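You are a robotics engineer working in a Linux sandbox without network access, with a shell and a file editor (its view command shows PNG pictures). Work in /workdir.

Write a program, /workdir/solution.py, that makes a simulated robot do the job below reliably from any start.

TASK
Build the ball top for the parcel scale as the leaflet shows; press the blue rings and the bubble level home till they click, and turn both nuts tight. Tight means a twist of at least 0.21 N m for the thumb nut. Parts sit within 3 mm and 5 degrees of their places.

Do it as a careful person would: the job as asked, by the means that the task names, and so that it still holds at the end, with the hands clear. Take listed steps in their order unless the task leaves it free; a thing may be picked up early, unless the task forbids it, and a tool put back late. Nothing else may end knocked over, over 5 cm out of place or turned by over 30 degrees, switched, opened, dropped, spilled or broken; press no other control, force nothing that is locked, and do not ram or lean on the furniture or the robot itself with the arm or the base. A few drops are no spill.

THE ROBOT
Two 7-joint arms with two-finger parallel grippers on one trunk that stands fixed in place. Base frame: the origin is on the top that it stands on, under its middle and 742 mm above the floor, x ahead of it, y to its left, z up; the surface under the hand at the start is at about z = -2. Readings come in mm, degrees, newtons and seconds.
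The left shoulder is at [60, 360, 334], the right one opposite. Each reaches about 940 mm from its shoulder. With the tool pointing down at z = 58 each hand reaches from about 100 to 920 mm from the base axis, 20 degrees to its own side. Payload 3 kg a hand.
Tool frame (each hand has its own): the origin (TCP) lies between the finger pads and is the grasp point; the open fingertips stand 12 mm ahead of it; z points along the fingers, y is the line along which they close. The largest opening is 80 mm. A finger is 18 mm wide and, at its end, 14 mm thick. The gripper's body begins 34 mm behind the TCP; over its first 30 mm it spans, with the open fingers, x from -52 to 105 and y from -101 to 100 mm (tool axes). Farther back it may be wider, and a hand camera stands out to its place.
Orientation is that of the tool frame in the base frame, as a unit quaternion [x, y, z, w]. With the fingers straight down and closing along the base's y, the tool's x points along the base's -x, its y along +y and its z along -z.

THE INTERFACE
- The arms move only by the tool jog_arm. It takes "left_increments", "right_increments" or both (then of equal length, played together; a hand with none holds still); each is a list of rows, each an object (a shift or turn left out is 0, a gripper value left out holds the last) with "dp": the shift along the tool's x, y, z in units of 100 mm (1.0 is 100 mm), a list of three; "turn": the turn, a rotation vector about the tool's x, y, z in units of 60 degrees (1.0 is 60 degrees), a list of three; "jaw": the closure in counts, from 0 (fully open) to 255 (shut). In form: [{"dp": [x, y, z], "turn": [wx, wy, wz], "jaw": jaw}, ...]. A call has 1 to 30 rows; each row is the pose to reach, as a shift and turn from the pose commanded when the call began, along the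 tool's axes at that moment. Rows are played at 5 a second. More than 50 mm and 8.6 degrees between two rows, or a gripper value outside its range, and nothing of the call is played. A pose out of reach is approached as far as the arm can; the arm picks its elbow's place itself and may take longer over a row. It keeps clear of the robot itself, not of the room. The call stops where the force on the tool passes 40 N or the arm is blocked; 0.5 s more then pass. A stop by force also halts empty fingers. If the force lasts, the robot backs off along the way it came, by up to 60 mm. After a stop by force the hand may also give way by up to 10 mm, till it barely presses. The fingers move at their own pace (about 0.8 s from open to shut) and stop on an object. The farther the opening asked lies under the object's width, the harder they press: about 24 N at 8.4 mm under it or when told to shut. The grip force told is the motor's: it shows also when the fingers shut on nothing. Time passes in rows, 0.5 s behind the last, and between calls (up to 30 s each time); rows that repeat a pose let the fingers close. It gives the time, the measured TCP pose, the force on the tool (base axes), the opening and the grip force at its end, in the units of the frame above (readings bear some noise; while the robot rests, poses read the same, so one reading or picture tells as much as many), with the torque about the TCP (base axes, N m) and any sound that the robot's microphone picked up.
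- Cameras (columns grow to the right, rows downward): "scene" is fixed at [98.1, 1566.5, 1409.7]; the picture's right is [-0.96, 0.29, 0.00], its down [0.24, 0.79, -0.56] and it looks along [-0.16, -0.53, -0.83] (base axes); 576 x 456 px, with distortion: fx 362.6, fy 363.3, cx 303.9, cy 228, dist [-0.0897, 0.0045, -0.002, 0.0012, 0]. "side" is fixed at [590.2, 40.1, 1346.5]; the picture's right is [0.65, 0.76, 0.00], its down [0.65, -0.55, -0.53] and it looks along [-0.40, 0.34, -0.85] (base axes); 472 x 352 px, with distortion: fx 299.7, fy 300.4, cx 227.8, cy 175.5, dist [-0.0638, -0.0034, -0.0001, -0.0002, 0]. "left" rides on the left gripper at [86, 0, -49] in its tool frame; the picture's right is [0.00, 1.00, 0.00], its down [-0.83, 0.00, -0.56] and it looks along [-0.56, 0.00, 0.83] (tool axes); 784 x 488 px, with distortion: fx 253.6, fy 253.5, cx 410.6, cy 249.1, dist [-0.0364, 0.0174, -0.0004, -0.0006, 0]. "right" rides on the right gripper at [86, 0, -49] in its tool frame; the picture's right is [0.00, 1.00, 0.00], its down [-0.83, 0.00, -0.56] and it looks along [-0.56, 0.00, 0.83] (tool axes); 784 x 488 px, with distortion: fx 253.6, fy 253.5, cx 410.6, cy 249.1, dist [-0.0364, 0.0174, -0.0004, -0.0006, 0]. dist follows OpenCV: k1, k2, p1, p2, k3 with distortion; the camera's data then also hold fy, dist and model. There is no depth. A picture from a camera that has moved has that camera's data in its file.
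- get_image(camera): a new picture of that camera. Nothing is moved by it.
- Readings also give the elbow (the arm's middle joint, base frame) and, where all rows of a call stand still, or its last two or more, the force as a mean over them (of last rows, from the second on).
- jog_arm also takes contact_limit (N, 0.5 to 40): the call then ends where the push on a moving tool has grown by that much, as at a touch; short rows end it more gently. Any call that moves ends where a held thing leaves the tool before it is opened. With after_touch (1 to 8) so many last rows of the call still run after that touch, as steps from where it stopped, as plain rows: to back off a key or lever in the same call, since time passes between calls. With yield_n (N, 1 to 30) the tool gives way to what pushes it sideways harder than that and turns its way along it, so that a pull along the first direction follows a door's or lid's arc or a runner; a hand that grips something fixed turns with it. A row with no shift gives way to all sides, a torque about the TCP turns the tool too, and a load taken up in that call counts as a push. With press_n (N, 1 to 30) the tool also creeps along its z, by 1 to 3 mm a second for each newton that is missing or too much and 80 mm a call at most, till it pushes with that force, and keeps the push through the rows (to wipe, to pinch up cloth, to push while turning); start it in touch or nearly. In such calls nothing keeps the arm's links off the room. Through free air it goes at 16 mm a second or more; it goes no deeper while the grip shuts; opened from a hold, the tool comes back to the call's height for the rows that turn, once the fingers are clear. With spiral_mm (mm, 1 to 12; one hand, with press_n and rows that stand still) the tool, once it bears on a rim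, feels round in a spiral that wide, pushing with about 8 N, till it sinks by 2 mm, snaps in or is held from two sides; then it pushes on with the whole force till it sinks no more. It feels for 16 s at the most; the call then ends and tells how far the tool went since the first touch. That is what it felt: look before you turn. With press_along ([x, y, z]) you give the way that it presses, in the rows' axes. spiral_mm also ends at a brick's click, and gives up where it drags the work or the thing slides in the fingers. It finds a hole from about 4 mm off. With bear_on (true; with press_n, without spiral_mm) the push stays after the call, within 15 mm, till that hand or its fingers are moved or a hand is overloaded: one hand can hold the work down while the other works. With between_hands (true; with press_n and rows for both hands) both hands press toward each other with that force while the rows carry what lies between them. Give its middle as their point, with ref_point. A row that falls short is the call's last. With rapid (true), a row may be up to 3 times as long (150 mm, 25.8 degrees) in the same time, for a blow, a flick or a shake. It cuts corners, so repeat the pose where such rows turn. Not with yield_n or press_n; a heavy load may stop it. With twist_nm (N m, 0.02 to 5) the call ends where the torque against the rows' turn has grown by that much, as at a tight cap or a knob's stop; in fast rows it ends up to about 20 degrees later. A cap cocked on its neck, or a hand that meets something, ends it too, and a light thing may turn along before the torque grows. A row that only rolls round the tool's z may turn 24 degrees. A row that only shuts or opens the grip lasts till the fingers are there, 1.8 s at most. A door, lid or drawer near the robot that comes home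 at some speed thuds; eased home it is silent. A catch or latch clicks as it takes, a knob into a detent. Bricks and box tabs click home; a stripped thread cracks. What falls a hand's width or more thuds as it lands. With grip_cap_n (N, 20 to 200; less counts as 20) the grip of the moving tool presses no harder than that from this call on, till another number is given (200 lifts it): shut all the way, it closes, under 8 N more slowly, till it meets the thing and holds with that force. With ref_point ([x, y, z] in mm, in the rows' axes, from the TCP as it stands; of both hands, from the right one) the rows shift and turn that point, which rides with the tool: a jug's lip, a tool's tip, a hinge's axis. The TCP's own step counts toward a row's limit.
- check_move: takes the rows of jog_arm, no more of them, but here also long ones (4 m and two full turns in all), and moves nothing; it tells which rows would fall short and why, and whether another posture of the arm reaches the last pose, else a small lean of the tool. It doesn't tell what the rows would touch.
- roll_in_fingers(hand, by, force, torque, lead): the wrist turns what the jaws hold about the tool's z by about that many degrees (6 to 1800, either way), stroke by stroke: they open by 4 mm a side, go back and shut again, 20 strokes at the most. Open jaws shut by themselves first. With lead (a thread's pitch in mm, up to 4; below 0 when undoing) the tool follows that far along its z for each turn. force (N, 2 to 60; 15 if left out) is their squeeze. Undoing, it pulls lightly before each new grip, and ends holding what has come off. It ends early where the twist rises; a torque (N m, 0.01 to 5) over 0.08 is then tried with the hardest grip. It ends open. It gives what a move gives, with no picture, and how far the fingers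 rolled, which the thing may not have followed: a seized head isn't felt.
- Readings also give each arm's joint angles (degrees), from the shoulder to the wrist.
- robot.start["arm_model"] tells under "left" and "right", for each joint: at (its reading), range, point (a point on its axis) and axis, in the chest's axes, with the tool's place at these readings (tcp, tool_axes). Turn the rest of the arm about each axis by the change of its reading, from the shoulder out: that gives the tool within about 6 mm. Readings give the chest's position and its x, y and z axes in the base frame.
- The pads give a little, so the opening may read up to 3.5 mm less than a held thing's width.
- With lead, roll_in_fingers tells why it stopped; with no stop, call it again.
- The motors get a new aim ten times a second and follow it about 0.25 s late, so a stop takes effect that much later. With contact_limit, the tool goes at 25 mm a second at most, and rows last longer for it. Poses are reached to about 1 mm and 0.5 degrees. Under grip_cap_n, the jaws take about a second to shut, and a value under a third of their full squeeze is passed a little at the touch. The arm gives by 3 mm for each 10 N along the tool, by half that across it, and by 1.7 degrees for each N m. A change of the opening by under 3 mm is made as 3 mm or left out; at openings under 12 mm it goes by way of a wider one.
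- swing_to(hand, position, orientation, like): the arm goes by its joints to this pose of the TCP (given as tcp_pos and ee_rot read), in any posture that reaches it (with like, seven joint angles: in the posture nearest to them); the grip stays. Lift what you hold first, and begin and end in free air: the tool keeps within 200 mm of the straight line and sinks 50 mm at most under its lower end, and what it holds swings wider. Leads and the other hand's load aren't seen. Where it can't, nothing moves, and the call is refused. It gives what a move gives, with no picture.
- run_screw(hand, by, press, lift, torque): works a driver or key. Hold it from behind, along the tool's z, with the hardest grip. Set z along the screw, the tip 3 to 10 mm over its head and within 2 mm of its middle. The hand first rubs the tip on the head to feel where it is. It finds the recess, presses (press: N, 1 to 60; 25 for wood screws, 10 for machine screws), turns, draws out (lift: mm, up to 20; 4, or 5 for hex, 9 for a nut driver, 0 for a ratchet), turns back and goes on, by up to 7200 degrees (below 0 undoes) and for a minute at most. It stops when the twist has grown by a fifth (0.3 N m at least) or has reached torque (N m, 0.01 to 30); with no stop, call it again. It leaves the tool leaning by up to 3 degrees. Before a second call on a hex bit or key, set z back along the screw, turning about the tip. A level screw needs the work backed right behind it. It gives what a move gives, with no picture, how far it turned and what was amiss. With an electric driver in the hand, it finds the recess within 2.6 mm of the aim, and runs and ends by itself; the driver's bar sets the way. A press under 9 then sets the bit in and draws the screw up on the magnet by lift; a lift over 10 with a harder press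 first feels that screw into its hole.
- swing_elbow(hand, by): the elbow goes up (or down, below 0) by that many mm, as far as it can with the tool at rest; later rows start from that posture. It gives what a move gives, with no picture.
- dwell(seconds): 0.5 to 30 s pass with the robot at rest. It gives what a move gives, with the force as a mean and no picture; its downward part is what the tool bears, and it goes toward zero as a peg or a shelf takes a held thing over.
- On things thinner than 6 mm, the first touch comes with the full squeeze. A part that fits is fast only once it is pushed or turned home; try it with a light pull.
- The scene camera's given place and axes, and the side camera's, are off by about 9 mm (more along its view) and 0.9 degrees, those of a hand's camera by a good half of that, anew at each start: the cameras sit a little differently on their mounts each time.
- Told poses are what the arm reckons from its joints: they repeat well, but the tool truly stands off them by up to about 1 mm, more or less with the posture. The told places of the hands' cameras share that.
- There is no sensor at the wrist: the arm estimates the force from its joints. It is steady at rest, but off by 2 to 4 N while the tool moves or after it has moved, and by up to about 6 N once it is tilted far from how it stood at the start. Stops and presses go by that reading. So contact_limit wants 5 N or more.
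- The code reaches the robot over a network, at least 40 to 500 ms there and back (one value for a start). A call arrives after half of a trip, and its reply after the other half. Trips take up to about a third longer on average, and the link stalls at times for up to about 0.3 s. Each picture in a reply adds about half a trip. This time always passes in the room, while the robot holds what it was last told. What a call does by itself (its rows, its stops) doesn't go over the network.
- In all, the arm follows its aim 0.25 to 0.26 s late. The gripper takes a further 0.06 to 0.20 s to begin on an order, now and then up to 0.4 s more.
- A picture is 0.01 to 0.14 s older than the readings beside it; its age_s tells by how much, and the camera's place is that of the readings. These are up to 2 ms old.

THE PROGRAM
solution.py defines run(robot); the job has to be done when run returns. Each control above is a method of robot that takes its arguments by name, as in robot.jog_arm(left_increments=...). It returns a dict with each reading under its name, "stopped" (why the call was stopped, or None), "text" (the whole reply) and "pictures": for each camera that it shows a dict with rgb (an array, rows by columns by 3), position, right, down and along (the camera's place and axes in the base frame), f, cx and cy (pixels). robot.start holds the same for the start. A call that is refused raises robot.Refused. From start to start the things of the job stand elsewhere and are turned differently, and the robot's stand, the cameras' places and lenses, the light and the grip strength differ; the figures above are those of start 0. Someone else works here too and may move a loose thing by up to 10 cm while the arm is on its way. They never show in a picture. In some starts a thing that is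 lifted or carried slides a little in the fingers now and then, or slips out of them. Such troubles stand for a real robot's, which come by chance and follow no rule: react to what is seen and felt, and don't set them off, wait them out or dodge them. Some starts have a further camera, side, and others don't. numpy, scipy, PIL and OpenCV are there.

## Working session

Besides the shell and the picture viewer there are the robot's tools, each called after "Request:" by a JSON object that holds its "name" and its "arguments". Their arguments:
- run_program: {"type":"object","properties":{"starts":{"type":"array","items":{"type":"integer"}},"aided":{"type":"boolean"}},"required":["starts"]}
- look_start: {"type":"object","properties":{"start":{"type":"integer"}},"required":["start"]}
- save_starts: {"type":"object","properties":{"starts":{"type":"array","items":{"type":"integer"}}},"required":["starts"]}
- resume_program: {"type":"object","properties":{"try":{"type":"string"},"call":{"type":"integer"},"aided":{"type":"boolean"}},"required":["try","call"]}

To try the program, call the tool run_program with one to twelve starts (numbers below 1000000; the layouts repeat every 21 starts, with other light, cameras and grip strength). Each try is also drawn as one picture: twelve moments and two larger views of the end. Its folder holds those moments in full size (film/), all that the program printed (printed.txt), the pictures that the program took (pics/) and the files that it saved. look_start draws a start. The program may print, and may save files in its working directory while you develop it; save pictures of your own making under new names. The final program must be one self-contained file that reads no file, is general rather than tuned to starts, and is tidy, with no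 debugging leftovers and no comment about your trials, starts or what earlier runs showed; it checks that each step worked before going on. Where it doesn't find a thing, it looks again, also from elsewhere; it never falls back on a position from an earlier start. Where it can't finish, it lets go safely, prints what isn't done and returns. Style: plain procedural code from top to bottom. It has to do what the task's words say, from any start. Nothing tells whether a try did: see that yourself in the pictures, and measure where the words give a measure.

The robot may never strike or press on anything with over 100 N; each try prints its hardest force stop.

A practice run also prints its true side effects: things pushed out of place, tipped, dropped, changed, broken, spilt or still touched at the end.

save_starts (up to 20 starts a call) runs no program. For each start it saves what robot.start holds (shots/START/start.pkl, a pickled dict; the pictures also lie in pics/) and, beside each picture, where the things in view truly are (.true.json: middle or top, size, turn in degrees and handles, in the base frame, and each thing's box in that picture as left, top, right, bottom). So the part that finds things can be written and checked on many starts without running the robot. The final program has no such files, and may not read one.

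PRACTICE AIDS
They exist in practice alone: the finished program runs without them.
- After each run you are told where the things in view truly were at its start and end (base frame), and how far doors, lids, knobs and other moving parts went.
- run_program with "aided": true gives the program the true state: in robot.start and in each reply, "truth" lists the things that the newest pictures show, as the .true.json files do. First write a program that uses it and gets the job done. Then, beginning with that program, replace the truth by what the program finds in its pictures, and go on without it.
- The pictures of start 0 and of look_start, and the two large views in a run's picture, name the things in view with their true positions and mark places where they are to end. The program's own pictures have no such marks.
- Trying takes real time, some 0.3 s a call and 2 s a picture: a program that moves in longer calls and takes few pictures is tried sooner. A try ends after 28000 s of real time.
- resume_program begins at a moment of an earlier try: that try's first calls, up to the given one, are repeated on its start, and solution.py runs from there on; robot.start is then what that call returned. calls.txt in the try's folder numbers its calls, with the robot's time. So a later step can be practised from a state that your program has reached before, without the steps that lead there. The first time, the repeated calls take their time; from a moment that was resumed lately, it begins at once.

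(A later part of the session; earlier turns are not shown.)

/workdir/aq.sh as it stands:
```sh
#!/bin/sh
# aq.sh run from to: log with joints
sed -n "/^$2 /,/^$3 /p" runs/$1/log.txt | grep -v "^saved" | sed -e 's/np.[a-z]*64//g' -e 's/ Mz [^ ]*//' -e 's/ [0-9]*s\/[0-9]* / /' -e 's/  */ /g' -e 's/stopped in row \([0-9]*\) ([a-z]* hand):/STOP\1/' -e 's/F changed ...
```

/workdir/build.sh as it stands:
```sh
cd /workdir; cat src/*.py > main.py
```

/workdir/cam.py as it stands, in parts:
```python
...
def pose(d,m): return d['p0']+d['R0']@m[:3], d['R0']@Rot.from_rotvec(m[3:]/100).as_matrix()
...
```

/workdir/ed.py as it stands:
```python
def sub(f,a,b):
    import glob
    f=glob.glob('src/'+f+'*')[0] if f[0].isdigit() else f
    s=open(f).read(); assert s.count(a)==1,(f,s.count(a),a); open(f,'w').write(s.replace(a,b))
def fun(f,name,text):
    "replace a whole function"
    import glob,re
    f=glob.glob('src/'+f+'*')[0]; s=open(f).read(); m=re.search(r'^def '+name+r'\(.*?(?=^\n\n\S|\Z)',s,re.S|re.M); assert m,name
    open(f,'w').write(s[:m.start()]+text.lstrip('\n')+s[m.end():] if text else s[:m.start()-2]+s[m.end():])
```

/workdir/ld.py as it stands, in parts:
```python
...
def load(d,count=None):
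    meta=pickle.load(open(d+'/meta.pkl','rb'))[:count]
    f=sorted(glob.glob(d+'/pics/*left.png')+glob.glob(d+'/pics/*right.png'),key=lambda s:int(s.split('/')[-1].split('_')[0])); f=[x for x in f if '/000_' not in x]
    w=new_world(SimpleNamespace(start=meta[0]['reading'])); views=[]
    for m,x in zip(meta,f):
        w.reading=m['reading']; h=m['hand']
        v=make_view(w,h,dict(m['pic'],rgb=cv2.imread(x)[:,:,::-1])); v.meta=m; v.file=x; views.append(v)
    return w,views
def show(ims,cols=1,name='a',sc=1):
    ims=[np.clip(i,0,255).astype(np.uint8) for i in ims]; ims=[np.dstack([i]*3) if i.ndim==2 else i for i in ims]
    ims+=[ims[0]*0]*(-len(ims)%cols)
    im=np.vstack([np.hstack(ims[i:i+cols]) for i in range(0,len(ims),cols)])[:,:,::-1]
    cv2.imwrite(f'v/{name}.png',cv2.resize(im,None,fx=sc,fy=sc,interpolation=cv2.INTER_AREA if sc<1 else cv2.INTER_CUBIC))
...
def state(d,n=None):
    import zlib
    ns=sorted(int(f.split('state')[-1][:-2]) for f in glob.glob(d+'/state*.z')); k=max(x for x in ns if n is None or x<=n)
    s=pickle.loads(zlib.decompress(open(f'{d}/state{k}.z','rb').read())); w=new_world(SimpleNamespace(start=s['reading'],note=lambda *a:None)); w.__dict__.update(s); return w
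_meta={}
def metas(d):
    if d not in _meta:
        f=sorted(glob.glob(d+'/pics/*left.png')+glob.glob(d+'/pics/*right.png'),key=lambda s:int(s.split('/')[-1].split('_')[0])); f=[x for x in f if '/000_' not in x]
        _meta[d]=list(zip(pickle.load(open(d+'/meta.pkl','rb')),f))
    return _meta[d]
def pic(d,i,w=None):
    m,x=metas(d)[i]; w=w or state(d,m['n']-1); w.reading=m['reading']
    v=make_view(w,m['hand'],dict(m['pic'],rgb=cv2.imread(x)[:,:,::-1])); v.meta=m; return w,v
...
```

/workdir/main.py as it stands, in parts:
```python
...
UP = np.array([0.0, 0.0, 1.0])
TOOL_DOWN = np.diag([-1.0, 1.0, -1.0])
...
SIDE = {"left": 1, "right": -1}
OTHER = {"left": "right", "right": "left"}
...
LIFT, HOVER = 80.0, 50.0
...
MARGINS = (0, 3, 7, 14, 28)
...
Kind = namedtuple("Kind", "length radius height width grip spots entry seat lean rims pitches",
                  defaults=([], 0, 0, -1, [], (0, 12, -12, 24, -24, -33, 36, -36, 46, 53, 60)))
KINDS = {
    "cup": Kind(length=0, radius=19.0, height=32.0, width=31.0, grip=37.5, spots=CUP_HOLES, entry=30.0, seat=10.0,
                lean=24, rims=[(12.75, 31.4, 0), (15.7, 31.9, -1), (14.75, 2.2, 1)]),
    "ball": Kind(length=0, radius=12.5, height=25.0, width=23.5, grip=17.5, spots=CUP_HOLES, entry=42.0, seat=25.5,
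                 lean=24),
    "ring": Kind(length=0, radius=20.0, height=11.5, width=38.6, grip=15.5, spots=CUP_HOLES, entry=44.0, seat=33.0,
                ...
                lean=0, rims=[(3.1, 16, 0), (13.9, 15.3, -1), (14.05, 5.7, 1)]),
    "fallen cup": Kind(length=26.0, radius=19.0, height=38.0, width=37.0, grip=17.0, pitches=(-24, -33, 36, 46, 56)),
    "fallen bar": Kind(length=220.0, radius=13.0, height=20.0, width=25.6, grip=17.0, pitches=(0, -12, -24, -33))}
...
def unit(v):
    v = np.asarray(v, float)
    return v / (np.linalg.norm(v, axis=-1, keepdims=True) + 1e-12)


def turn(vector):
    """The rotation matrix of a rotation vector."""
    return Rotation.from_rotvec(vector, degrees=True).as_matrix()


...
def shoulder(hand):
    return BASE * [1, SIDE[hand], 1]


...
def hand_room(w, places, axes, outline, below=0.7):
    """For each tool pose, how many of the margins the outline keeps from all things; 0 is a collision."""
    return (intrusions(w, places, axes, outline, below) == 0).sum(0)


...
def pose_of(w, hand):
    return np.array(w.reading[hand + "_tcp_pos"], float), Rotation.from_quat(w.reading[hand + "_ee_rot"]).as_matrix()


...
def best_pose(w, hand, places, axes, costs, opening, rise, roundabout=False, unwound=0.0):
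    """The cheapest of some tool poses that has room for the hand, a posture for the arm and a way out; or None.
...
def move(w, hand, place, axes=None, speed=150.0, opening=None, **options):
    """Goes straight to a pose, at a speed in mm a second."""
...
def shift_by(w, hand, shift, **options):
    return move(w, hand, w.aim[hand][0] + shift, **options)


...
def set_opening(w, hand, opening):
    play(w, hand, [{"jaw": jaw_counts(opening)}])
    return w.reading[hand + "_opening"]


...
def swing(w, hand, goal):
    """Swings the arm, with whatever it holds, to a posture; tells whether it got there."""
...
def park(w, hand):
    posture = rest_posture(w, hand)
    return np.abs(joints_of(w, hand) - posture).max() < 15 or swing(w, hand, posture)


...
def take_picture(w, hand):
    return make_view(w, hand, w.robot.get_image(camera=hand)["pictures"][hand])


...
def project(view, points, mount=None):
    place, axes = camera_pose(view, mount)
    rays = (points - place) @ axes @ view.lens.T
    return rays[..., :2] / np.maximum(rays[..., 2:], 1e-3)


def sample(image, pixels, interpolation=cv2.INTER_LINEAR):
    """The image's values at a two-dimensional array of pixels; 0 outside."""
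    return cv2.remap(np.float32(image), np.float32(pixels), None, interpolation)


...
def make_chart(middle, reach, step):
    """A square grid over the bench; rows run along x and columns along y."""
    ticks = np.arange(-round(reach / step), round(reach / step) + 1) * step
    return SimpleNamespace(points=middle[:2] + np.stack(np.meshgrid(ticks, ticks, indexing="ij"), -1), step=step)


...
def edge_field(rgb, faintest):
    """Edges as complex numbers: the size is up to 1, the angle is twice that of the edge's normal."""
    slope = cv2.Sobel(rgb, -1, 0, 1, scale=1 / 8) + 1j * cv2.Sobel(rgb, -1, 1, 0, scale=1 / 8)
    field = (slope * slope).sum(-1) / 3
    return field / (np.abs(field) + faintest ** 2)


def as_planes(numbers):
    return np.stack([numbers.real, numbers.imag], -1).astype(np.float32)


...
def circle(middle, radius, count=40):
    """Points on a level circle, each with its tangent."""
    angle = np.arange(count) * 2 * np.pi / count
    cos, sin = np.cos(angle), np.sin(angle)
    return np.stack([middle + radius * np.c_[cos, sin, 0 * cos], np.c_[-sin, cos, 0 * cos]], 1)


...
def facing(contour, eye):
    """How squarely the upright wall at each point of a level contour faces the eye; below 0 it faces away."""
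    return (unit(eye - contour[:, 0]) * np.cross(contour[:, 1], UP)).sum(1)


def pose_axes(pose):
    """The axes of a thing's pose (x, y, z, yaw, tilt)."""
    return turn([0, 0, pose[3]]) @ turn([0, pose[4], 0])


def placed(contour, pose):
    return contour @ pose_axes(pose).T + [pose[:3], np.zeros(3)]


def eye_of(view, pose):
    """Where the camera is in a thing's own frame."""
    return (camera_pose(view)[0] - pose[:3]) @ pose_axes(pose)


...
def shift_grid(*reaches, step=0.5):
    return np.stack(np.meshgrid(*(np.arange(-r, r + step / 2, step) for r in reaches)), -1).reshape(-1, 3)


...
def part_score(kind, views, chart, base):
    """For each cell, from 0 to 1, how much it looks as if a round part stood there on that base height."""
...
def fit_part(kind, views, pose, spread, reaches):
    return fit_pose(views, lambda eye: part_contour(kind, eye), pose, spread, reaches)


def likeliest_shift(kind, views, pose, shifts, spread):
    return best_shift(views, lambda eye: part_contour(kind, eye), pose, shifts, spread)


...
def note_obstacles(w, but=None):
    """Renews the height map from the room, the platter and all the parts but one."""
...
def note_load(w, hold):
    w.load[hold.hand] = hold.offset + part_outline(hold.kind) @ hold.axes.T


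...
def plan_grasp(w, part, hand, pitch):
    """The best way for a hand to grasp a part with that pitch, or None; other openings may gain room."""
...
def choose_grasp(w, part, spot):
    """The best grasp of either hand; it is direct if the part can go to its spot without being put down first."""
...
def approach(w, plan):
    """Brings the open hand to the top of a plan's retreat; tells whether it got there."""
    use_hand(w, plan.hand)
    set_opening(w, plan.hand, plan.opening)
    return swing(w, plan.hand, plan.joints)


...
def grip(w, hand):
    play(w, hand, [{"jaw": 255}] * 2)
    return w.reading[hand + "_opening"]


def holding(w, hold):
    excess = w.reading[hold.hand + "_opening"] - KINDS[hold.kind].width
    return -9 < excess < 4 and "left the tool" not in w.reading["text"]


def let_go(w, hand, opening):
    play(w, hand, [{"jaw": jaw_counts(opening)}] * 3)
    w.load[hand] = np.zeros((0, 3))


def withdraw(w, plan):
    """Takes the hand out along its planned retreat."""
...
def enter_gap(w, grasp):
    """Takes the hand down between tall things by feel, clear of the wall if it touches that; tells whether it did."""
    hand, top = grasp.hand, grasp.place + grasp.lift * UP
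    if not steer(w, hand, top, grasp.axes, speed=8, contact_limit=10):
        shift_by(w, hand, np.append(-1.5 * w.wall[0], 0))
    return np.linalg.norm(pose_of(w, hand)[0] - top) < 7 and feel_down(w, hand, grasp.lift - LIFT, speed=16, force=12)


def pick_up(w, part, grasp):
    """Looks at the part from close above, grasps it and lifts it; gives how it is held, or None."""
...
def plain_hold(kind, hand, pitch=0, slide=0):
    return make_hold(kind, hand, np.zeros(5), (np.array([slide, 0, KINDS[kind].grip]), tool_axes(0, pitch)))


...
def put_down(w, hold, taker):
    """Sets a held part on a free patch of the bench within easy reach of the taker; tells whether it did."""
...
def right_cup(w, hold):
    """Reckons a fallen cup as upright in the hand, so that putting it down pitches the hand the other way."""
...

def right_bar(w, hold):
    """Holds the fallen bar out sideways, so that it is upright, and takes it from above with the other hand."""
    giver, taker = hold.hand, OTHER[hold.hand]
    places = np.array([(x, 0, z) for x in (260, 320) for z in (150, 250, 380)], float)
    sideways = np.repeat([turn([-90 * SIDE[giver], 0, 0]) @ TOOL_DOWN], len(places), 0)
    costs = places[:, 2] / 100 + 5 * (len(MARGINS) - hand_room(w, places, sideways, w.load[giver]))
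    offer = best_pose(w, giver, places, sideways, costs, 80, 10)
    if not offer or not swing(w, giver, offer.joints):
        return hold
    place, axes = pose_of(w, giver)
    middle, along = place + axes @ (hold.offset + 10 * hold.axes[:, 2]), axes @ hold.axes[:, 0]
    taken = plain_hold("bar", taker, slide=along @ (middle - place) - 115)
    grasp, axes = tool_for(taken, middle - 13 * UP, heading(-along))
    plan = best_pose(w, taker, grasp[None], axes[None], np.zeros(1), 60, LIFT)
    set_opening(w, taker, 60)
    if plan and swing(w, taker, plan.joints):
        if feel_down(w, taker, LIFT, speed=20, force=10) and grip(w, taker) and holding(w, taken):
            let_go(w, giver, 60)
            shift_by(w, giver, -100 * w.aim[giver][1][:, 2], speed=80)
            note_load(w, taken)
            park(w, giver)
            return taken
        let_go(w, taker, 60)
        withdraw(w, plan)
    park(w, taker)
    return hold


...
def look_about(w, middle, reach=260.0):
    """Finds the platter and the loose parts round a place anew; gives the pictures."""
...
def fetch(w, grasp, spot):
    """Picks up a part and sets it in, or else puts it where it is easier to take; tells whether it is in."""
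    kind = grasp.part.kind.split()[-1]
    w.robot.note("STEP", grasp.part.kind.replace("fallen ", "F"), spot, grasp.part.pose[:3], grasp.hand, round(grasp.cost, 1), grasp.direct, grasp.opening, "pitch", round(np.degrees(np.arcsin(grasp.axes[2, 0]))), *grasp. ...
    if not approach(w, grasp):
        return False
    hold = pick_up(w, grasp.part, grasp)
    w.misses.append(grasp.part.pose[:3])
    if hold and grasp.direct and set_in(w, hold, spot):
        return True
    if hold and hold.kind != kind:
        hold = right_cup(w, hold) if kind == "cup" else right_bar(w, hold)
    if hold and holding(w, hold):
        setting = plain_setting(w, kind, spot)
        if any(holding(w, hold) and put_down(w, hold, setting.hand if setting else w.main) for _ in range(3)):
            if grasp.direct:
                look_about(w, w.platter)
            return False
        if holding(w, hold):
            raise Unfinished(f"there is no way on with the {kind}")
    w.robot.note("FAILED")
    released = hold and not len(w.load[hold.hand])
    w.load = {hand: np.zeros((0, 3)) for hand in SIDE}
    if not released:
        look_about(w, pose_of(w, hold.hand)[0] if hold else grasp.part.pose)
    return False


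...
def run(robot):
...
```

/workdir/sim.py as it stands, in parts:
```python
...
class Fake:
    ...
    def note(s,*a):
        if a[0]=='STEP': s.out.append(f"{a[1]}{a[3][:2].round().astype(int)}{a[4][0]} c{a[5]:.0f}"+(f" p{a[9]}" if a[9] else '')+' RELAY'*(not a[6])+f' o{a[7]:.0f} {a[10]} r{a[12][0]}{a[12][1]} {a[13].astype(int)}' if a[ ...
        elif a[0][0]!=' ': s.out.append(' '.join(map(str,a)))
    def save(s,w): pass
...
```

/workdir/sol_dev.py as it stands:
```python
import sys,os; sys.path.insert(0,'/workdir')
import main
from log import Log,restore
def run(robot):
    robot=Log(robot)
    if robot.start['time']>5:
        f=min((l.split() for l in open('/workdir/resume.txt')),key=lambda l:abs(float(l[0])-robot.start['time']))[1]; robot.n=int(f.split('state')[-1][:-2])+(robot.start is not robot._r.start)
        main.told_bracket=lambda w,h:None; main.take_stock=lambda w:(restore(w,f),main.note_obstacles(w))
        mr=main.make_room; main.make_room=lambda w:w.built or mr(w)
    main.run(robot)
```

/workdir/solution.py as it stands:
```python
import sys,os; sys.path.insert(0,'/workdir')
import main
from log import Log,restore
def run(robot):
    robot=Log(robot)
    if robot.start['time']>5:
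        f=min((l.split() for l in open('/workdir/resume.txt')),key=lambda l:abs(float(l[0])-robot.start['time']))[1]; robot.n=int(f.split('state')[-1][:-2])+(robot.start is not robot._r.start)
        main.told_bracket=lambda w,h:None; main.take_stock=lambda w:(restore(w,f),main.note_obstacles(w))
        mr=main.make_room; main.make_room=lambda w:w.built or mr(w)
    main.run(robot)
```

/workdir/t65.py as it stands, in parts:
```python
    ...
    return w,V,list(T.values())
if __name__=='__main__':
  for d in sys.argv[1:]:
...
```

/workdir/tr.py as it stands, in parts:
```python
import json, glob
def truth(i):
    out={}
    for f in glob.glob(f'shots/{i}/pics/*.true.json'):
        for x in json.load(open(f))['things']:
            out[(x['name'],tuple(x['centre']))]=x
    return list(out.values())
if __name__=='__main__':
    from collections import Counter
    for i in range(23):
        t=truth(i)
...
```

View /workdir/runs/040_start23/film.png

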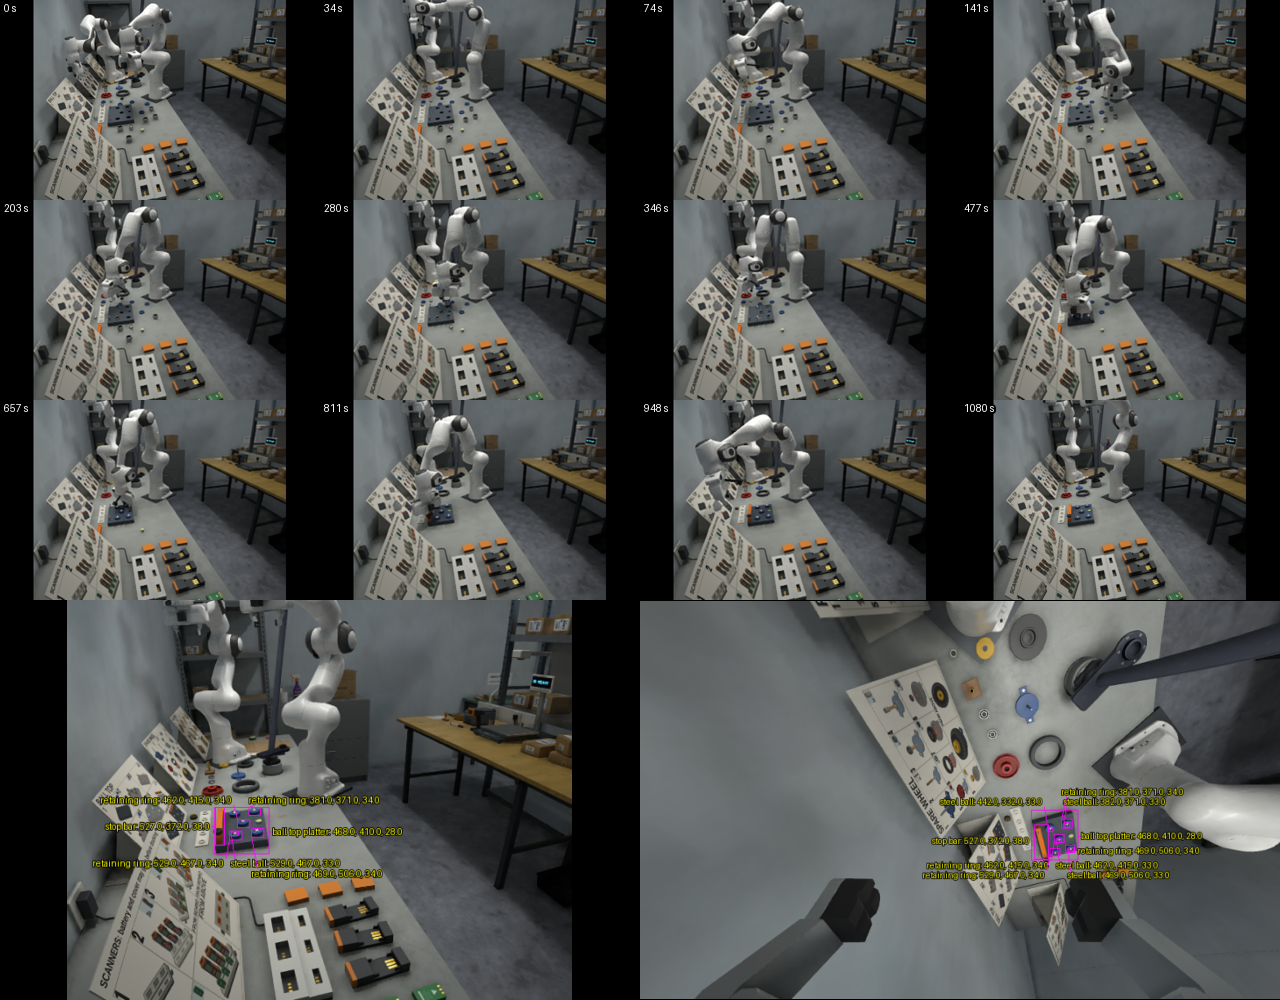

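```bash
cd /workdir && sh aq.sh 040_start23 495 517 200; python - <<'E'
from ld import *
d='runs/040_start23'
ims=[]
for i,(m,x) in enumerate(metas(d)):
    if m['n']>505:
        n=[(t['centre'],t['tilt']) for t in m['truth'] or [] if t['name']=='thumb nut']
        if n and i<150: print(i,m['n'],n)
E
```

```text
495 swing l [527. 60.5 173.] F [-2 0 -1] op 41.5 q [32 14 0 126 -1 40 36] dq 1
496 l conta=10 [528. 61.6 171.6] F [-2 0 -1] op 41.5 q [32 14 1 126 0 40 36] 
497 l conta=12 [528.1 61.3 91.8] F [0 -1 1] op 41.5 q [32 24 1 126 0 30 36] 
498 pic 102 left
 seen again nut 0.78 0.85 [0.5 0.4 0.]
499 l [528.1 61.2 47.2] F [0 -1 0] op 41.5 q [32 30 0 125 0 25 36] 
500 l [528.2 61.6 38.6] F [0 0 1] op 41.5 q [32 31 0 125 0 24 36] 
501 l conta=6 [528.3 61.7 12.9] F [2 1 -1] op 41.5 q [32 35 0 124 0 22 36] 
502 l [528.3 61.4 12.9] F [-1 0 -1] op 27.9 q [32 35 0 123 -1 22 36] 
503 l [528.3 61.5 172.1] F [2 -1 -1] op 27.9 q [32 14 1 126 0 41 36] 
504 swing l [520.7 186.8 151.] F [-1 0 -1] op 27.9 q [22 8 -2 139 0 34 10] dq 2
505 swing l [515.6 210.9 146.8] F [-1 -2 -1] op 0.0 q [20 7 -2 141 1 32 5] dq 19 heard: thud stopped (left hand): the held thing left the tool; cp is now the measured one
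FAILED
506 l [515. 209.8 146.5] F [-1 -1 -1] op 80.0 q [20 7 -2 141 1 32 5] 
507 swing l [540.2 202.6 170.9] F [0 -1 -2] op 80.0 q [20 12 -2 128 0 52 2] dq 1
508 swing l [554.5 197.9 207.4] F [0 0 -2] op 80.0 q [19 16 -1 114 0 72 0] dq 1
509 pic 103 left
510 swing l [514.7 245.6 230.2] F [-2 0 -3] op 80.0 q [15 -4 0 140 -5 46 -69] dq 0
511 pic 104 left
512 swing l [490.6 260.7 235.9] F [1 -2 1] op 80.0 q [13 -10 0 146 0 44 -50] dq 0
513 pic 105 left
514 swing l [460.3 204.1 236.2] F [0 0 0] op 80.0 q [20 -12 2 148 1 44 28] dq 1
515 pic 106 left
516 swing l [494.1 183.6 230.2] F [-2 1 0] op 80.0 q [17 -5 4 140 6 46 69] dq 5
517 pic 107 left
```

```bash
cd /workdir && cat t20.py; python - <<'E'
from ld import *
d='runs/040_start23'
show([cv2.imread(metas(d)[i][1])[:400,100:720,::-1] for i in (103,104,106,107)],2)
E
```

```text
from ld import *
import os
d=sys.argv[1]; ims=[]
for i in map(int,sys.argv[2:]):
    w,v=pic(d,i); ims.append(cv2.resize(np.float32(v.rgb[200:460,280:540]),None,fx=1.3,fy=1.3,interpolation=cv2.INTER_CUBIC))
    t=v.meta['truth']
    print(i,v.tool[0],[(x['name'][-4:],x['centre'],x['tilt']) for x in t if np.linalg.norm(np.array(x['centre'][:2])-v.tool[0][:2])<float(os.environ.get('R',40))] if t else None)
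show(ims,min(len(ims),4))
```

View /workdir/v/a.png

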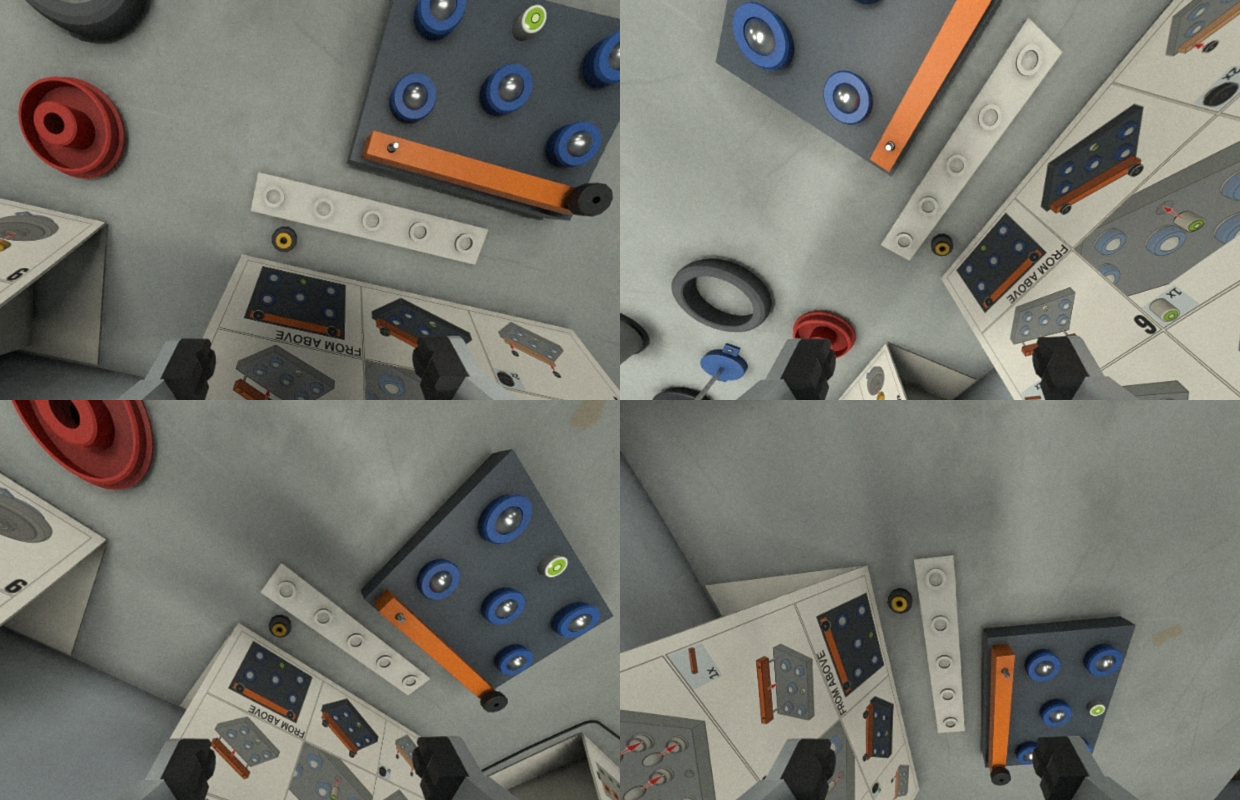

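```bash
cd /workdir; cat > t69.py <<'E'
import glob,re,pickle,numpy as np,sys
NAME={'cup':'ball cup','ball':'steel ball','ring':'retaining ring','level':'bubble level','nut':'thumb nut','bar':'stop bar','Fcup':'ball cup'}
steps=0; runs=0
for d in sorted(glob.glob('runs/0[2-9]*')):
    if d<'runs/025': continue
    try: L=open(d+'/log.txt').read().split('\n'); M=pickle.load(open(d+'/meta.pkl','rb'))
    except Exception: continue
    k=0; runs+=1
    for l in L:
        if l.startswith('STEP'): kind=l.split()[1]; k+=1; steps+=1
        if 'left the tool' in l:
            n=int(l.split()[0]); p=np.array(re.search(r'\[(.*?)\]',l)[1].split(),float)
            before=[t['centre'] for m in M if m['n']<n for t in m['truth'] or [] if t['name']==NAME[kind]]
            new=[(t['centre'],t['tilt']) for m in M if n<m['n']<n+16 for t in m['truth'] or [] if t['name']==NAME[kind] and min([np.abs(np.subtract(b,t['centre'])).max() for b in before]+[99])>1.5]
            print(d[5:],k,kind,n,l.split()[2],p.round(),new[-1:] )
print(runs,steps)
E
python t69.py
```

```text
028_start1 2 cup 92 jog_a [361. 785. 100.] [([360.0, 791.0, 9.0], 0)]
028_start11 17 bar 382 jog_a [738. 635.  74.] [([713.0, 595.0, 8.0], 0)]
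029_start0 1 cup 70 jog_a [ 344. 1040.   96.] [([345.0, 1032.0, 14.0], 0)]
029_start15 3 cup 110 jog_a [634. 604. 103.] [([665.0, 590.0, 11.0], 77)]
029_start7 1 cup 73 jog_a [369. 426. 112.] [([362.0, 424.0, 10.0], 0)]
029_start7 19 bar 435 swing [413. 192. 123.] [([502.0, 211.0, 4.0], 90)]
030_start37 20 nut 596 jog_a [409. 404. 101.] []
030_start37 21 nut 627 jog_a [404. 396. 110.] []
030_start37 22 nut 657 jog_a [402. 394.  47.] []
030_start37 23 nut 689 jog_a [396. 381. 114.] []
030_start37 24 nut 720 jog_a [388. 377. 117.] []
030_start37 25 nut 751 jog_a [381. 373. 104.] []
030_start37 27 nut 813 jog_a [371. 359. 103.] []
030_start37 28 nut 844 jog_a [368. 354. 106.] []
030_start63 1 cup 70 jog_a [ 344. 1038.  110.] [([350.0, 1043.0, 10.0], 0)]
036_start34 4 cup 153 jog_a [308. 370.  83.] []
040_start23 19 nut 505 swing [516. 211. 147.] []
040_start33 3 cup 127 jog_a [400. 897. 111.] [([362.0, 868.0, 16.0], 77)]
49 810
```

```bash
cd /workdir && python - <<'E'
from ed import *
sub('00','''    "fallen cup": Kind(''','''    "upturned cup": Kind(length=0, radius=19.0, height=32.0, width=29.0, grip=34.0,
                         rims=[(14.75, 31.8, 0), (19, 12, 1), (19, 9, 1)]),
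    "upturned ring": Kind(length=0, radius=20.0, height=11.5, width=38.6, grip=15.5,
                          rims=[(16.3, 11.5, 0), (19.9, 11.5, -1), (18.7, 0.1, 1)]),
    "upturned nut": Kind(length=0, radius=14.5, height=16.0, width=28.0, grip=15.5,
                         rims=[(3.1, 16, 0), (8, 16, 0), (14.05, 10.3, -1), (13.9, 0.7, 1)]),
    "fallen cup": Kind(''')
fun('70','right_bar','''def hand_over(w, hold, kind):
    """Holds a fallen bar or an upturned part out sideways, and takes it by its top with the other hand."""
    giver, taker = hold.hand, OTHER[hold.hand]
    places = np.array(list(product((260, 320), (-100, 0, 100), (200, 290, 380))), float)
    sideways = np.repeat([turn([-90 * SIDE[giver], 0, 0]) @ TOOL_DOWN], len(places), 0)
    cramped = len(MARGINS) - hand_room(w, places, sideways, np.vstack([w.load[giver], shift_grid(120, 80, 280, step=40)]))
    offer = best_pose(w, giver, places, sideways, np.abs(places[:, 1:]).sum(1) / 100 + 5 * cramped, 80, 10)
    if not offer or not swing(w, giver, offer.joints):
        return hold
    place, axes = pose_of(w, giver)
    along, across, top = (axes @ hold.axes).T
    middle = place + axes @ hold.offset + KINDS[hold.kind].height / 2 * top
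    taken = plain_hold(kind, taker, slide=(along @ (middle - place) - 115) * (kind == "bar"))
    ways = [(-along, np.sign(across[2]) * across)] if kind == "bar" else [(across, -top), (-across, -top)]
    axes = np.array([np.c_[x, np.cross(z, x), z] @ taken.axes.T for x, z in ways])
    grasps = middle - axes @ (taken.offset + KINDS[kind].height / 2 * taken.axes[:, 2])
    plan = best_pose(w, taker, grasps - 100 * axes[:, :, 2] - 10 * UP, axes, np.zeros(len(axes)), 60, 10)
    set_opening(w, taker, 60)
    if plan and swing(w, taker, plan.joints):
        move(w, taker, grasps[plan.index], speed=20, contact_limit=10)
        got = np.linalg.norm(pose_of(w, taker)[0] - grasps[plan.index]) < 3 and grip(w, taker) and holding(w, taken)
        hold = taken if got else hold
        note_load(w, hold)
        let_go(w, OTHER[hold.hand], 60)
        shift_by(w, OTHER[hold.hand], -100 * w.aim[OTHER[hold.hand]][1][:, 2], speed=80)
    park(w, OTHER[hold.hand])
    return hold
''')
sub('90','right_cup(w, hold) if kind == "cup" else right_bar(w, hold)','right_cup(w, hold) if hold.kind == "fallen cup" else hand_over(w, hold, kind)')
sub('sol_dev.py',"    main.run(robot)","        if os.path.exists('/workdir/exp.py'):\n            import exp; main.build=exp.build\n    main.run(robot)")
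E
sh build.sh; cp sol_dev.py solution.py
cat > exp.py <<'E'
from main import *
def build(w):
    for kind in ('cup','nut','ring'):
        part=max((p for p in w.parts if p.kind==kind),key=lambda p:-abs(np.linalg.norm(p.pose[:3]-shoulder('left'))-480))
        g=choose_grasp(w,part,None); w.robot.note('EXP',kind,part.pose,g.hand); approach(w,g); hold=pick_up(w,part,g)
        if not hold: continue
        hold.kind='upturned '+kind
        new=hand_over(w,hold,kind); w.robot.note('EXP handed',new.hand)
        put_down(w,new,'left'); p=w.parts.pop(); w.robot.note('EXP put',p.pose)
        look_about(w,p.pose); w.parts.append(p); note_obstacles(w)
E
ls runs/040_start22/state* | sort -V | head -2; grep -E "^ *(6[0-9]|7[0-2]) " runs/040_start22/calls.txt | tr '\n' ';'
```

```text
runs/040_start22/state73.z
runs/040_start22/state95.z
60 72.3 s get_image;61 74.9 s swing_to;62 75.0 s get_image;63 77.0 s swing_to;64 77.1 s get_image;65 79.6 s swing_to;66 81.0 s swing_to;67 82.4 s swing_to;68 83.8 s swing_to;69 86.0 s swing_to;70 87.4 s swing_to;71 87.5 s get_image;72 88.9 s swing_to;
```

```bash
cd /workdir && echo "89 /workdir/runs/040_start22/state73.z" > resume.txt
```

```text
(no output)
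```

Request:
{"name": "resume_program", "arguments": {"try": "040_start22", "call": 73, "aided": true}}

```text
start 22: the program ran to its end; ended at 309 s after 107 calls; force stops 0; side effects: none; picture: runs/041_start22/film.png
truly, at the start (base frame, mm): ball top platter middle [405.0, 521.0, 27.0], turned -101.0 degrees; ball cup middle [260.0, 491.0, 10.0], turned -15.0 degrees; steel ball middle [428.0, 734.0, 6.0], turned 107.0 degrees; ball cup middle [206.0, 679.0, 10.0], turned 63.0 degrees; steel ball middle [431.0, 292.0, 6.0], turned -121.0 degrees; ball cup middle [293.0, 788.0, 10.0], turned 128.0 degrees; steel ball middle [284.0, 561.0, 6.0], turned 81.0 degrees; ball cup middle [361.0, 785.0, 10.0], turned 97.0 degrees; steel ball middle [515.0, 192.0, 6.0], turned 163.0 degrees; ball cup middle [592.0, 649.0, 10.0], turned -136.0 degrees; steel ball middle [511.0, 244.0, 6.0], turned 163.0 degrees; stop bar middle [639.0, 723.0, 7.0], turned 176.0 degrees; retaining ring middle [279.0, 363.0, 0.0], turned 88.0 degrees; retaining ring middle [283.0, 262.0, 0.0], turned -3.0 degrees; retaining ring middle [354.0, 327.0, 0.0], turned 60.0 degrees; retaining ring middle [178.0, 457.0, 0.0], turned 115.0 degrees
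truly, at the end (base frame, mm): ball top platter middle [405.0, 521.0, 27.0], turned -101.0 degrees; ball cup middle [260.0, 491.0, 10.0], turned -15.0 degrees; steel ball middle [428.0, 734.0, 6.0], turned 107.0 degrees; ball cup middle [206.0, 679.0, 10.0], turned 63.0 degrees; steel ball middle [431.0, 292.0, 6.0], turned -121.0 degrees; ball cup middle [155.0, 121.0, 10.0], turned -9.0 degrees; steel ball middle [284.0, 561.0, 6.0], turned 81.0 degrees; ball cup middle [361.0, 785.0, 10.0], turned 97.0 degrees; steel ball middle [515.0, 192.0, 6.0], turned 163.0 degrees; ball cup middle [592.0, 649.0, 10.0], turned -136.0 degrees; steel ball middle [511.0, 244.0, 6.0], turned 163.0 degrees; stop bar middle [639.0, 723.0, 7.0], turned 176.0 degrees; retaining ring middle [279.0, 363.0, 0.0], turned 88.0 degrees; retaining ring middle [283.0, 262.0, 0.0], turned -3.0 degrees; retaining ring middle [355.0, 297.0, 0.0], turned 140.0 degrees; retaining ring middle [178.0, 457.0, 0.0], turned 115.0 degrees
The ball top is built.
```

```bash
cd /workdir && sh aq.sh 041_start22 80 104 260; grep EXP runs/041_start22/log.txt
```

```text
80 l [293.5 788.2 50.] F [-1 -1 0] op 49.9 q [-60 23 -1 138 1 19 -62] 
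81 l [293.2 788.3 42.2] F [-2 0 -1] op 49.9 q [-60 24 -1 138 1 18 -62] 
82 l conta=6 [293.4 788.2 30.7] F [-2 0 0] op 49.9 q [-60 26 -1 138 1 16 -62] 
83 l [293.3 788.1 30.7] F [-2 0 0] op 31.7 q [-60 26 -1 138 1 16 -62] 
84 l [292.6 788.2 110.2] F [1 -1 -3] op 31.7 q [-60 13 -1 140 1 27 -62] 
85 swing l [433.2 352.2 140.4] F [-1 0 0] op 31.7 q [-12 2 -3 152 57 57 -64] dq 0
86 swing l [319.4 0.8 210.5] F [0 3 2] op 31.7 q [32 3 0 161 122 82 -77] dq 4
87 r [274.7 -359.5 671.7] F [1 0 1] op 60.1 q [0 -45 0 105 0 120 0] 
88 swing r [321. -141.8 209.8] F [0 0 -3] op 60.1 q [4 -1 -1 168 92 90 13] dq 3
89 r conta=10 [320.2 -41.9 210.2] F [-1 -1 -2] op 60.1 q [15 2 10 164 114 84 13] 
90 r [320. -42.9 210.] F [-1 -1 -3] op 28.2 q [15 2 10 164 114 84 13] 
91 l [319.6 0.8 210.5] F [0 3 2] op 59.6 q [32 3 0 161 122 81 -77] 
92 l [319.6 100.5 210.2] F [0 1 2] op 59.6 q [22 -1 -9 168 102 87 -77] 
93 swing l [274.8 359.6 672.] F [-1 1 0] op 59.6 q [0 -45 0 105 0 120 0] dq 0
EXP handed right
94 swing r [155. 121. 112.2] F [2 -1 0] op 28.2 q [77 13 2 139 -1 28 50] dq 2
95 r [154.8 120.8 46.8] F [1 0 1] op 28.2 q [77 23 2 138 -2 19 50] 
96 r conta=6 [154.9 121.5 32.6] F [1 0 1] op 28.2 q [77 26 2 137 -2 17 51] STOP9 touch
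97 r [154.8 120.5 32.4] F [2 0 1] op 40.3 q [77 26 2 137 -2 17 51] 
98 r [154.7 120.3 112.1] F [1 0 -2] op 40.3 q [76 13 3 140 -1 27 50] 
EXP put [154.8 121.4 -6.4 29.8 0.]
99 swing r [426.5 -62.4 459.5] F [0 -1 0] op 40.3 q [38 -16 1 118 -1 78 25] dq 0
100 swing r [273.7 -360.3 672.8] F [2 -1 0] op 40.3 q [0 -45 0 105 0 120 0] dq 0
101 l [274.7 359.6 671.9] F [-1 1 -1] op 79.6 q [0 -45 0 105 0 120 0] 
102 swing l [169.9 83.1 205.5] F [2 -2 0] op 79.6 q [66 -19 2 157 1 64 -1] dq 2
103 pic 1 left
104 swing l [264. 164.9 250.2] F [0 -2 -1] op 79.6 q [42 -41 -3 168 8 58 -124] dq 1
EXP cup [293.9 788.5  -6.9   0.    0. ] left
EXP handed right
EXP put [154.8 121.4  -6.4  29.8   0. ]
EXP nut [437.8 237.8  -6.   -0.   -0. ] left
EXP handed right
EXP put [455.9 196.3  -6.4 -30.1   0. ]
EXP ring [353.8 326.8  -6.5  -0.    0. ] left
EXP handed right
EXP put [355.  296.8  -6.8 -30.    0. ]
```

```bash
cd /workdir && grep -A3 "r conta=10" runs/041_start22/log.txt | sed -e 's/  */ /g' | cut -c1-150 | tail -10; python - <<'E'
from ld import *
d='runs/041_start22'; w=state('runs/040_start22',73); ims=[]
P={'cup':[154.8,121.4],'nut':[455.9,196.3],'ring':[355,296.8]}
V=[pic(d,i,w)[1] for i in range(len(metas(d)))]; print(len(V))
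for k,(kind,p) in enumerate(P.items()):
    pose=np.array([*p,w.bench,0,0]); vs=V[1+6*k:6+6*k]; K='upturned '+kind
    pose=fit_part(K,vs,pose,(4,4,1,.01,.01),(3,2,2))[0]
    print(kind,pose,[likeliest_shift(s,vs,pose,shift_grid(3,3,0),5)[1] for s in (kind,K)],part_score(kind,vs,make_chart(pose,35,1.25),w.bench)[22:35,22:35].max())
    for v in vs:
        c=project(v,pose[:3]+[0,0,10]).astype(int); im=cv2.resize(np.float32(v.rgb),None,fx=5,fy=5,interpolation=cv2.INTER_CUBIC)
        ims.append(im[c[1]*5-120:c[1]*5+120,c[0]*5-120:c[0]*5+120]*1.3)
show(ims,5)
E
```

```text
--
123 191s/79 jog_a r conta=10 [320.1 -20. 209.2] F [-2 -1 -2] Mz -0.28 op 60.3 q [ 16 3 13 162 118 82 13] 
124 192s/80 jog_a r [320.2 -20.2 209.7] F [-1 0 -2] Mz -0.28 op 27.5 q [ 16 3 13 162 118 82 13] 
125 194s/81 jog_a l [320.1 -0.7 209.7] F [0 4 0] Mz -0.14 op 59.6 q [125 -49 -98 157 108 40 -95] 
126 196s/83 jog_a l [319.7 99.8 209.5] F [-2 2 1] Mz -0.09 op 59.6 q [ 98 -45 -93 167 85 45 -80] 
--
157 265s/142 jog_a r conta=10 [319.9 -19.2 209.9] F [ 0 -1 -2] Mz -0.35 op 60.5 q [ 14 3 15 162 118 82 12] 
158 266s/144 jog_a r [319.7 -19.3 209.9] F [-1 -1 -2] Mz -0.37 op 38.5 q [ 14 3 15 162 118 82 12] 
159 268s/145 jog_a l [319.6 0.7 210.3] F [-2 3 2] Mz 0.06 op 60.5 q [ 18 4 14 161 121 81 -77] 
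160 270s/146 jog_a l [319.8 100.2 210.4] F [-1 0 2] Mz -0.19 op 60.5 q [ 8 -1 5 168 102 87 -77] 
18
cup [154.95 122.24  -6.57  -0.    -0.  ] [np.float64(0.34930393618128985), np.float64(0.39335327519105356)] 0.49064514
nut [456.26 196.43  -6.32  -0.    -0.  ] [np.float64(0.5560228144712847), np.float64(0.6186752492025033)] 0.06589142
ring [353.54 296.56  -6.38  -0.    -0.  ] [np.float64(0.5566913082120538), np.float64(0.6255110694840698)] 0.34542722
```

View /workdir/v/a.png

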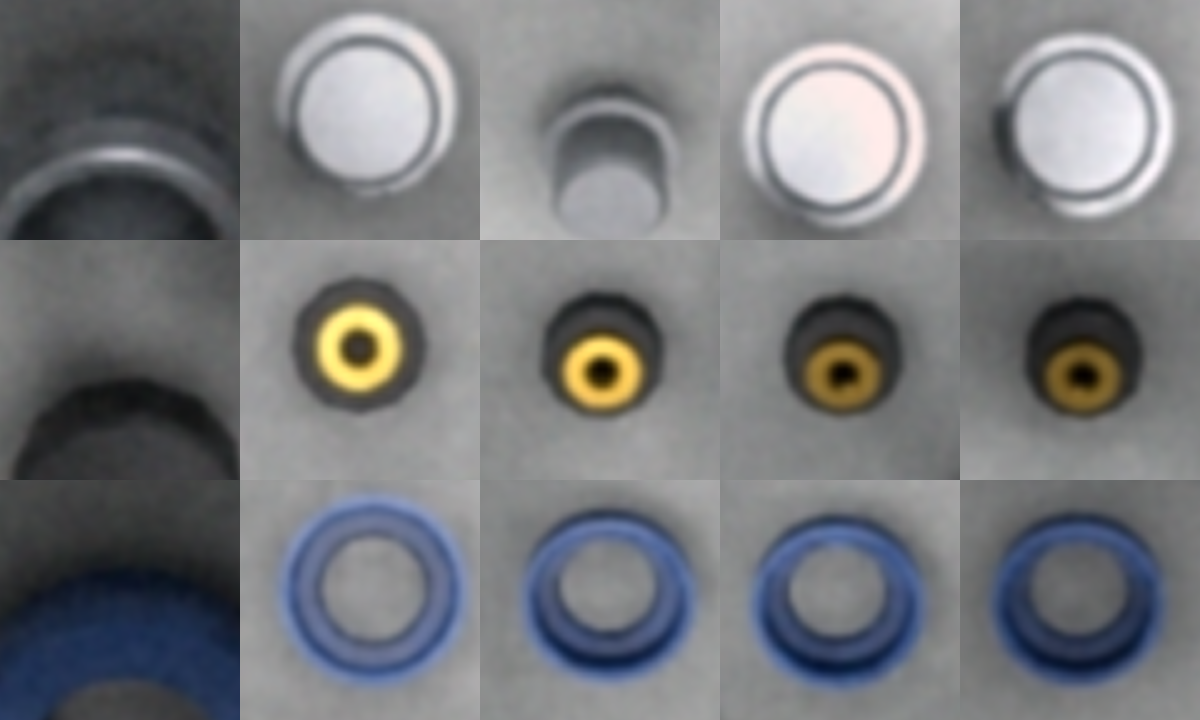

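```bash
cd /workdir && python - <<'E'
from ed import *
sub('ld.py',"_meta[d]=list(zip(pickle.load(open(d+'/meta.pkl','rb')),f))","M=pickle.load(open(d+'/meta.pkl','rb')); _meta[d]=list(zip(M,f[len(f)>len(M):]))")
E
cat > t70.py <<'E'
from ld import *
d='runs/041_start22'; w=state('runs/040_start22',73); ims=[]
P={'cup':[154.8,121.4],'nut':[455.9,196.3],'ring':[355,296.8]}
V=[pic(d,i,w)[1] for i in range(len(metas(d)))]
if __name__=='__main__':
 for k,(kind,p) in enumerate(P.items()):
    pose=np.array([*p,w.bench,0,0]); vs=V[1+6*k:6+6*k]; K='upturned '+kind
    pose=fit_part(K,vs,pose,(4,4,1,.01,.01),(3,2,2))[0]
    print(kind,pose,[likeliest_shift(s,vs,pose,shift_grid(3,3,0),5)[1] for s in (kind,K)],part_score(kind,vs,make_chart(pose,35,1.25),w.bench)[22:35,22:35].max())
    for half in (1,-1):
        R=np.arange(2,21.1,.25); Z=np.arange(0,KINDS[kind].height+1.1,.5); S=np.zeros((len(Z),len(R)))
        for j,r in enumerate(R):
            for v in vs:
                rim=circle((0,0,0),r,40); rim=rim[half*facing(rim+[[0,0,10],[0,0,0]],eye_of(v,pose))>=(.1 if half>0 else 0)]
                if not len(rim): continue
                pts,tan=placed(rim,pose).transpose(1,0,2)
                if not hasattr(v,'E'): v.E=as_planes(edge_field(np.float32(v.rgb),6.))
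                al=unit(project(v,pts+.1*tan)-project(v,pts))@[1j,1]
                S[:,j]+=(sample(v.E,project(v,pts+Z[:,None,None]*UP))*as_planes(-al**2)).sum(2).mean(1)/5
        im=np.zeros((330,400)); a=cv2.resize(S[::-1]*280,None,fx=5,fy=4.9,interpolation=cv2.INTER_NEAREST); im[-len(a):,:a.shape[1]]=a; ims.append(im)
        for z in {'cup':(0,9,12,32),'nut':(0.5,10,16),'ring':(0,2.5,11.5)}[kind]:
            s=S[int(z*2)]; print('  half',half,'z',z,[(float(R[j]),round(float(s[j]),2)) for j in range(1,len(R)-1) if s[j]>.25 and s[j]>=s[j-1:j+2].max()])
E
python t70.py
```

```text
cup [154.81 121.18  -6.39  -0.    -0.  ] [np.float64(0.7547967955470085), np.float64(0.8102610409259796)] 0.9078002
  half 1 z 0 []
  half 1 z 9 []
  half 1 z 12 []
  half 1 z 32 []
  half -1 z 0 [(14.25, 0.68), (16.75, 0.61), (20.25, 0.61)]
  half -1 z 9 [(14.0, 0.68), (16.0, 0.64), (19.5, 0.64)]
  half -1 z 12 [(13.75, 0.68), (16.0, 0.66), (19.25, 0.64)]
  half -1 z 32 [(12.5, 0.78), (14.75, 0.67), (17.75, 0.62)]
nut [455.86 196.43  -6.51   0.    -0.  ] [np.float64(0.8503161133661404), np.float64(0.9424387067556381)] 0.0
  half 1 z 0.5 [(4.25, 0.36), (9.75, 0.37), (14.0, 0.72)]
  half 1 z 10 [(2.25, 0.48), (6.25, 0.65), (16.75, 0.63)]
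  half 1 z 16 [(4.0, 0.73), (8.5, 0.74), (19.25, 0.47)]
  half -1 z 0.5 [(11.0, 0.36), (15.5, 0.74)]
  half -1 z 10 [(5.5, 0.59), (10.25, 0.77), (14.25, 0.89)]
  half -1 z 16 [(3.75, 0.87), (8.5, 0.9), (12.75, 0.73)]
ring [355.21 295.43  -6.79  -0.     0.  ] [np.float64(0.7277765399021223), np.float64(0.7731837797872823)] 0.58155125
  half 1 z 0 [(12.0, 0.36), (15.25, 0.35), (18.5, 0.56), (20.75, 0.5)]
  half 1 z 2.5 [(12.5, 0.35), (16.0, 0.34), (19.25, 0.57)]
  half 1 z 11.5 [(14.25, 0.26), (16.0, 0.28), (18.75, 0.35)]
  half -1 z 0 [(10.25, 0.57), (11.75, 0.55), (16.25, 0.48), (20.0, 0.69)]
  half -1 z 2.5 [(9.75, 0.56), (15.25, 0.48), (20.25, 0.71)]
  half -1 z 11.5 [(8.0, 0.44), (11.25, 0.45), (18.25, 0.75)]
```

```bash
cd /workdir && cat > exp.py <<'E'
from main import *
def build(w):
    P={'cup':([294,788],[154.8,121.4]),'nut':([438,238],[455.9,196.3]),'ring':([354,327],[355,295.5])}
    for kind,(a,b) in P.items():
        part=min(w.parts,key=lambda p:np.linalg.norm(p.pose[:2]-a)); part.pose[:2]=b; P[kind]=part
    note_obstacles(w)
    for kind,part in P.items():
        for pitch in (0,12,-12,24,0):
            note_obstacles(w,part); g=plan_grasp(w,part,'left',pitch); note_obstacles(w)
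            if g and approach(w,g):
                if g.lift>LIFT: enter_gap(w,g)
                w.robot.note('EXP',kind,pitch); take_picture(w,'left'); w.dead_ends['left'].append(g.joints); withdraw(w,g)
    # lay the bar on its side
    w.dead_ends['left']=[]
    part=[p for p in w.parts if p.kind=='bar'][0]
    g=choose_grasp(w,part,None); approach(w,g); hold=pick_up(w,part,g); put_down(w,hold,'left'); part=w.parts[-1]
    w.robot.note('EXP bar',part.pose); w.robot.save(w)
    set_opening(w,'left',0)
    across=pose_axes(part.pose)[:,1]; a=w.aim['left'][1]
    move(w,'left',part.pose[:3]+across*32+60*UP,speed=50); move(w,'left',part.pose[:3]+across*32+35*UP,speed=20)
    shift_by(w,'left',-across*40,speed=120); shift_by(w,'left',80*UP); take_picture(w,'left')
E
tail -3 runs/041_start22/calls.txt
```

```text
178 302.8 s swing_to
179 302.8 s get_image
180 308.9 s swing_to
```

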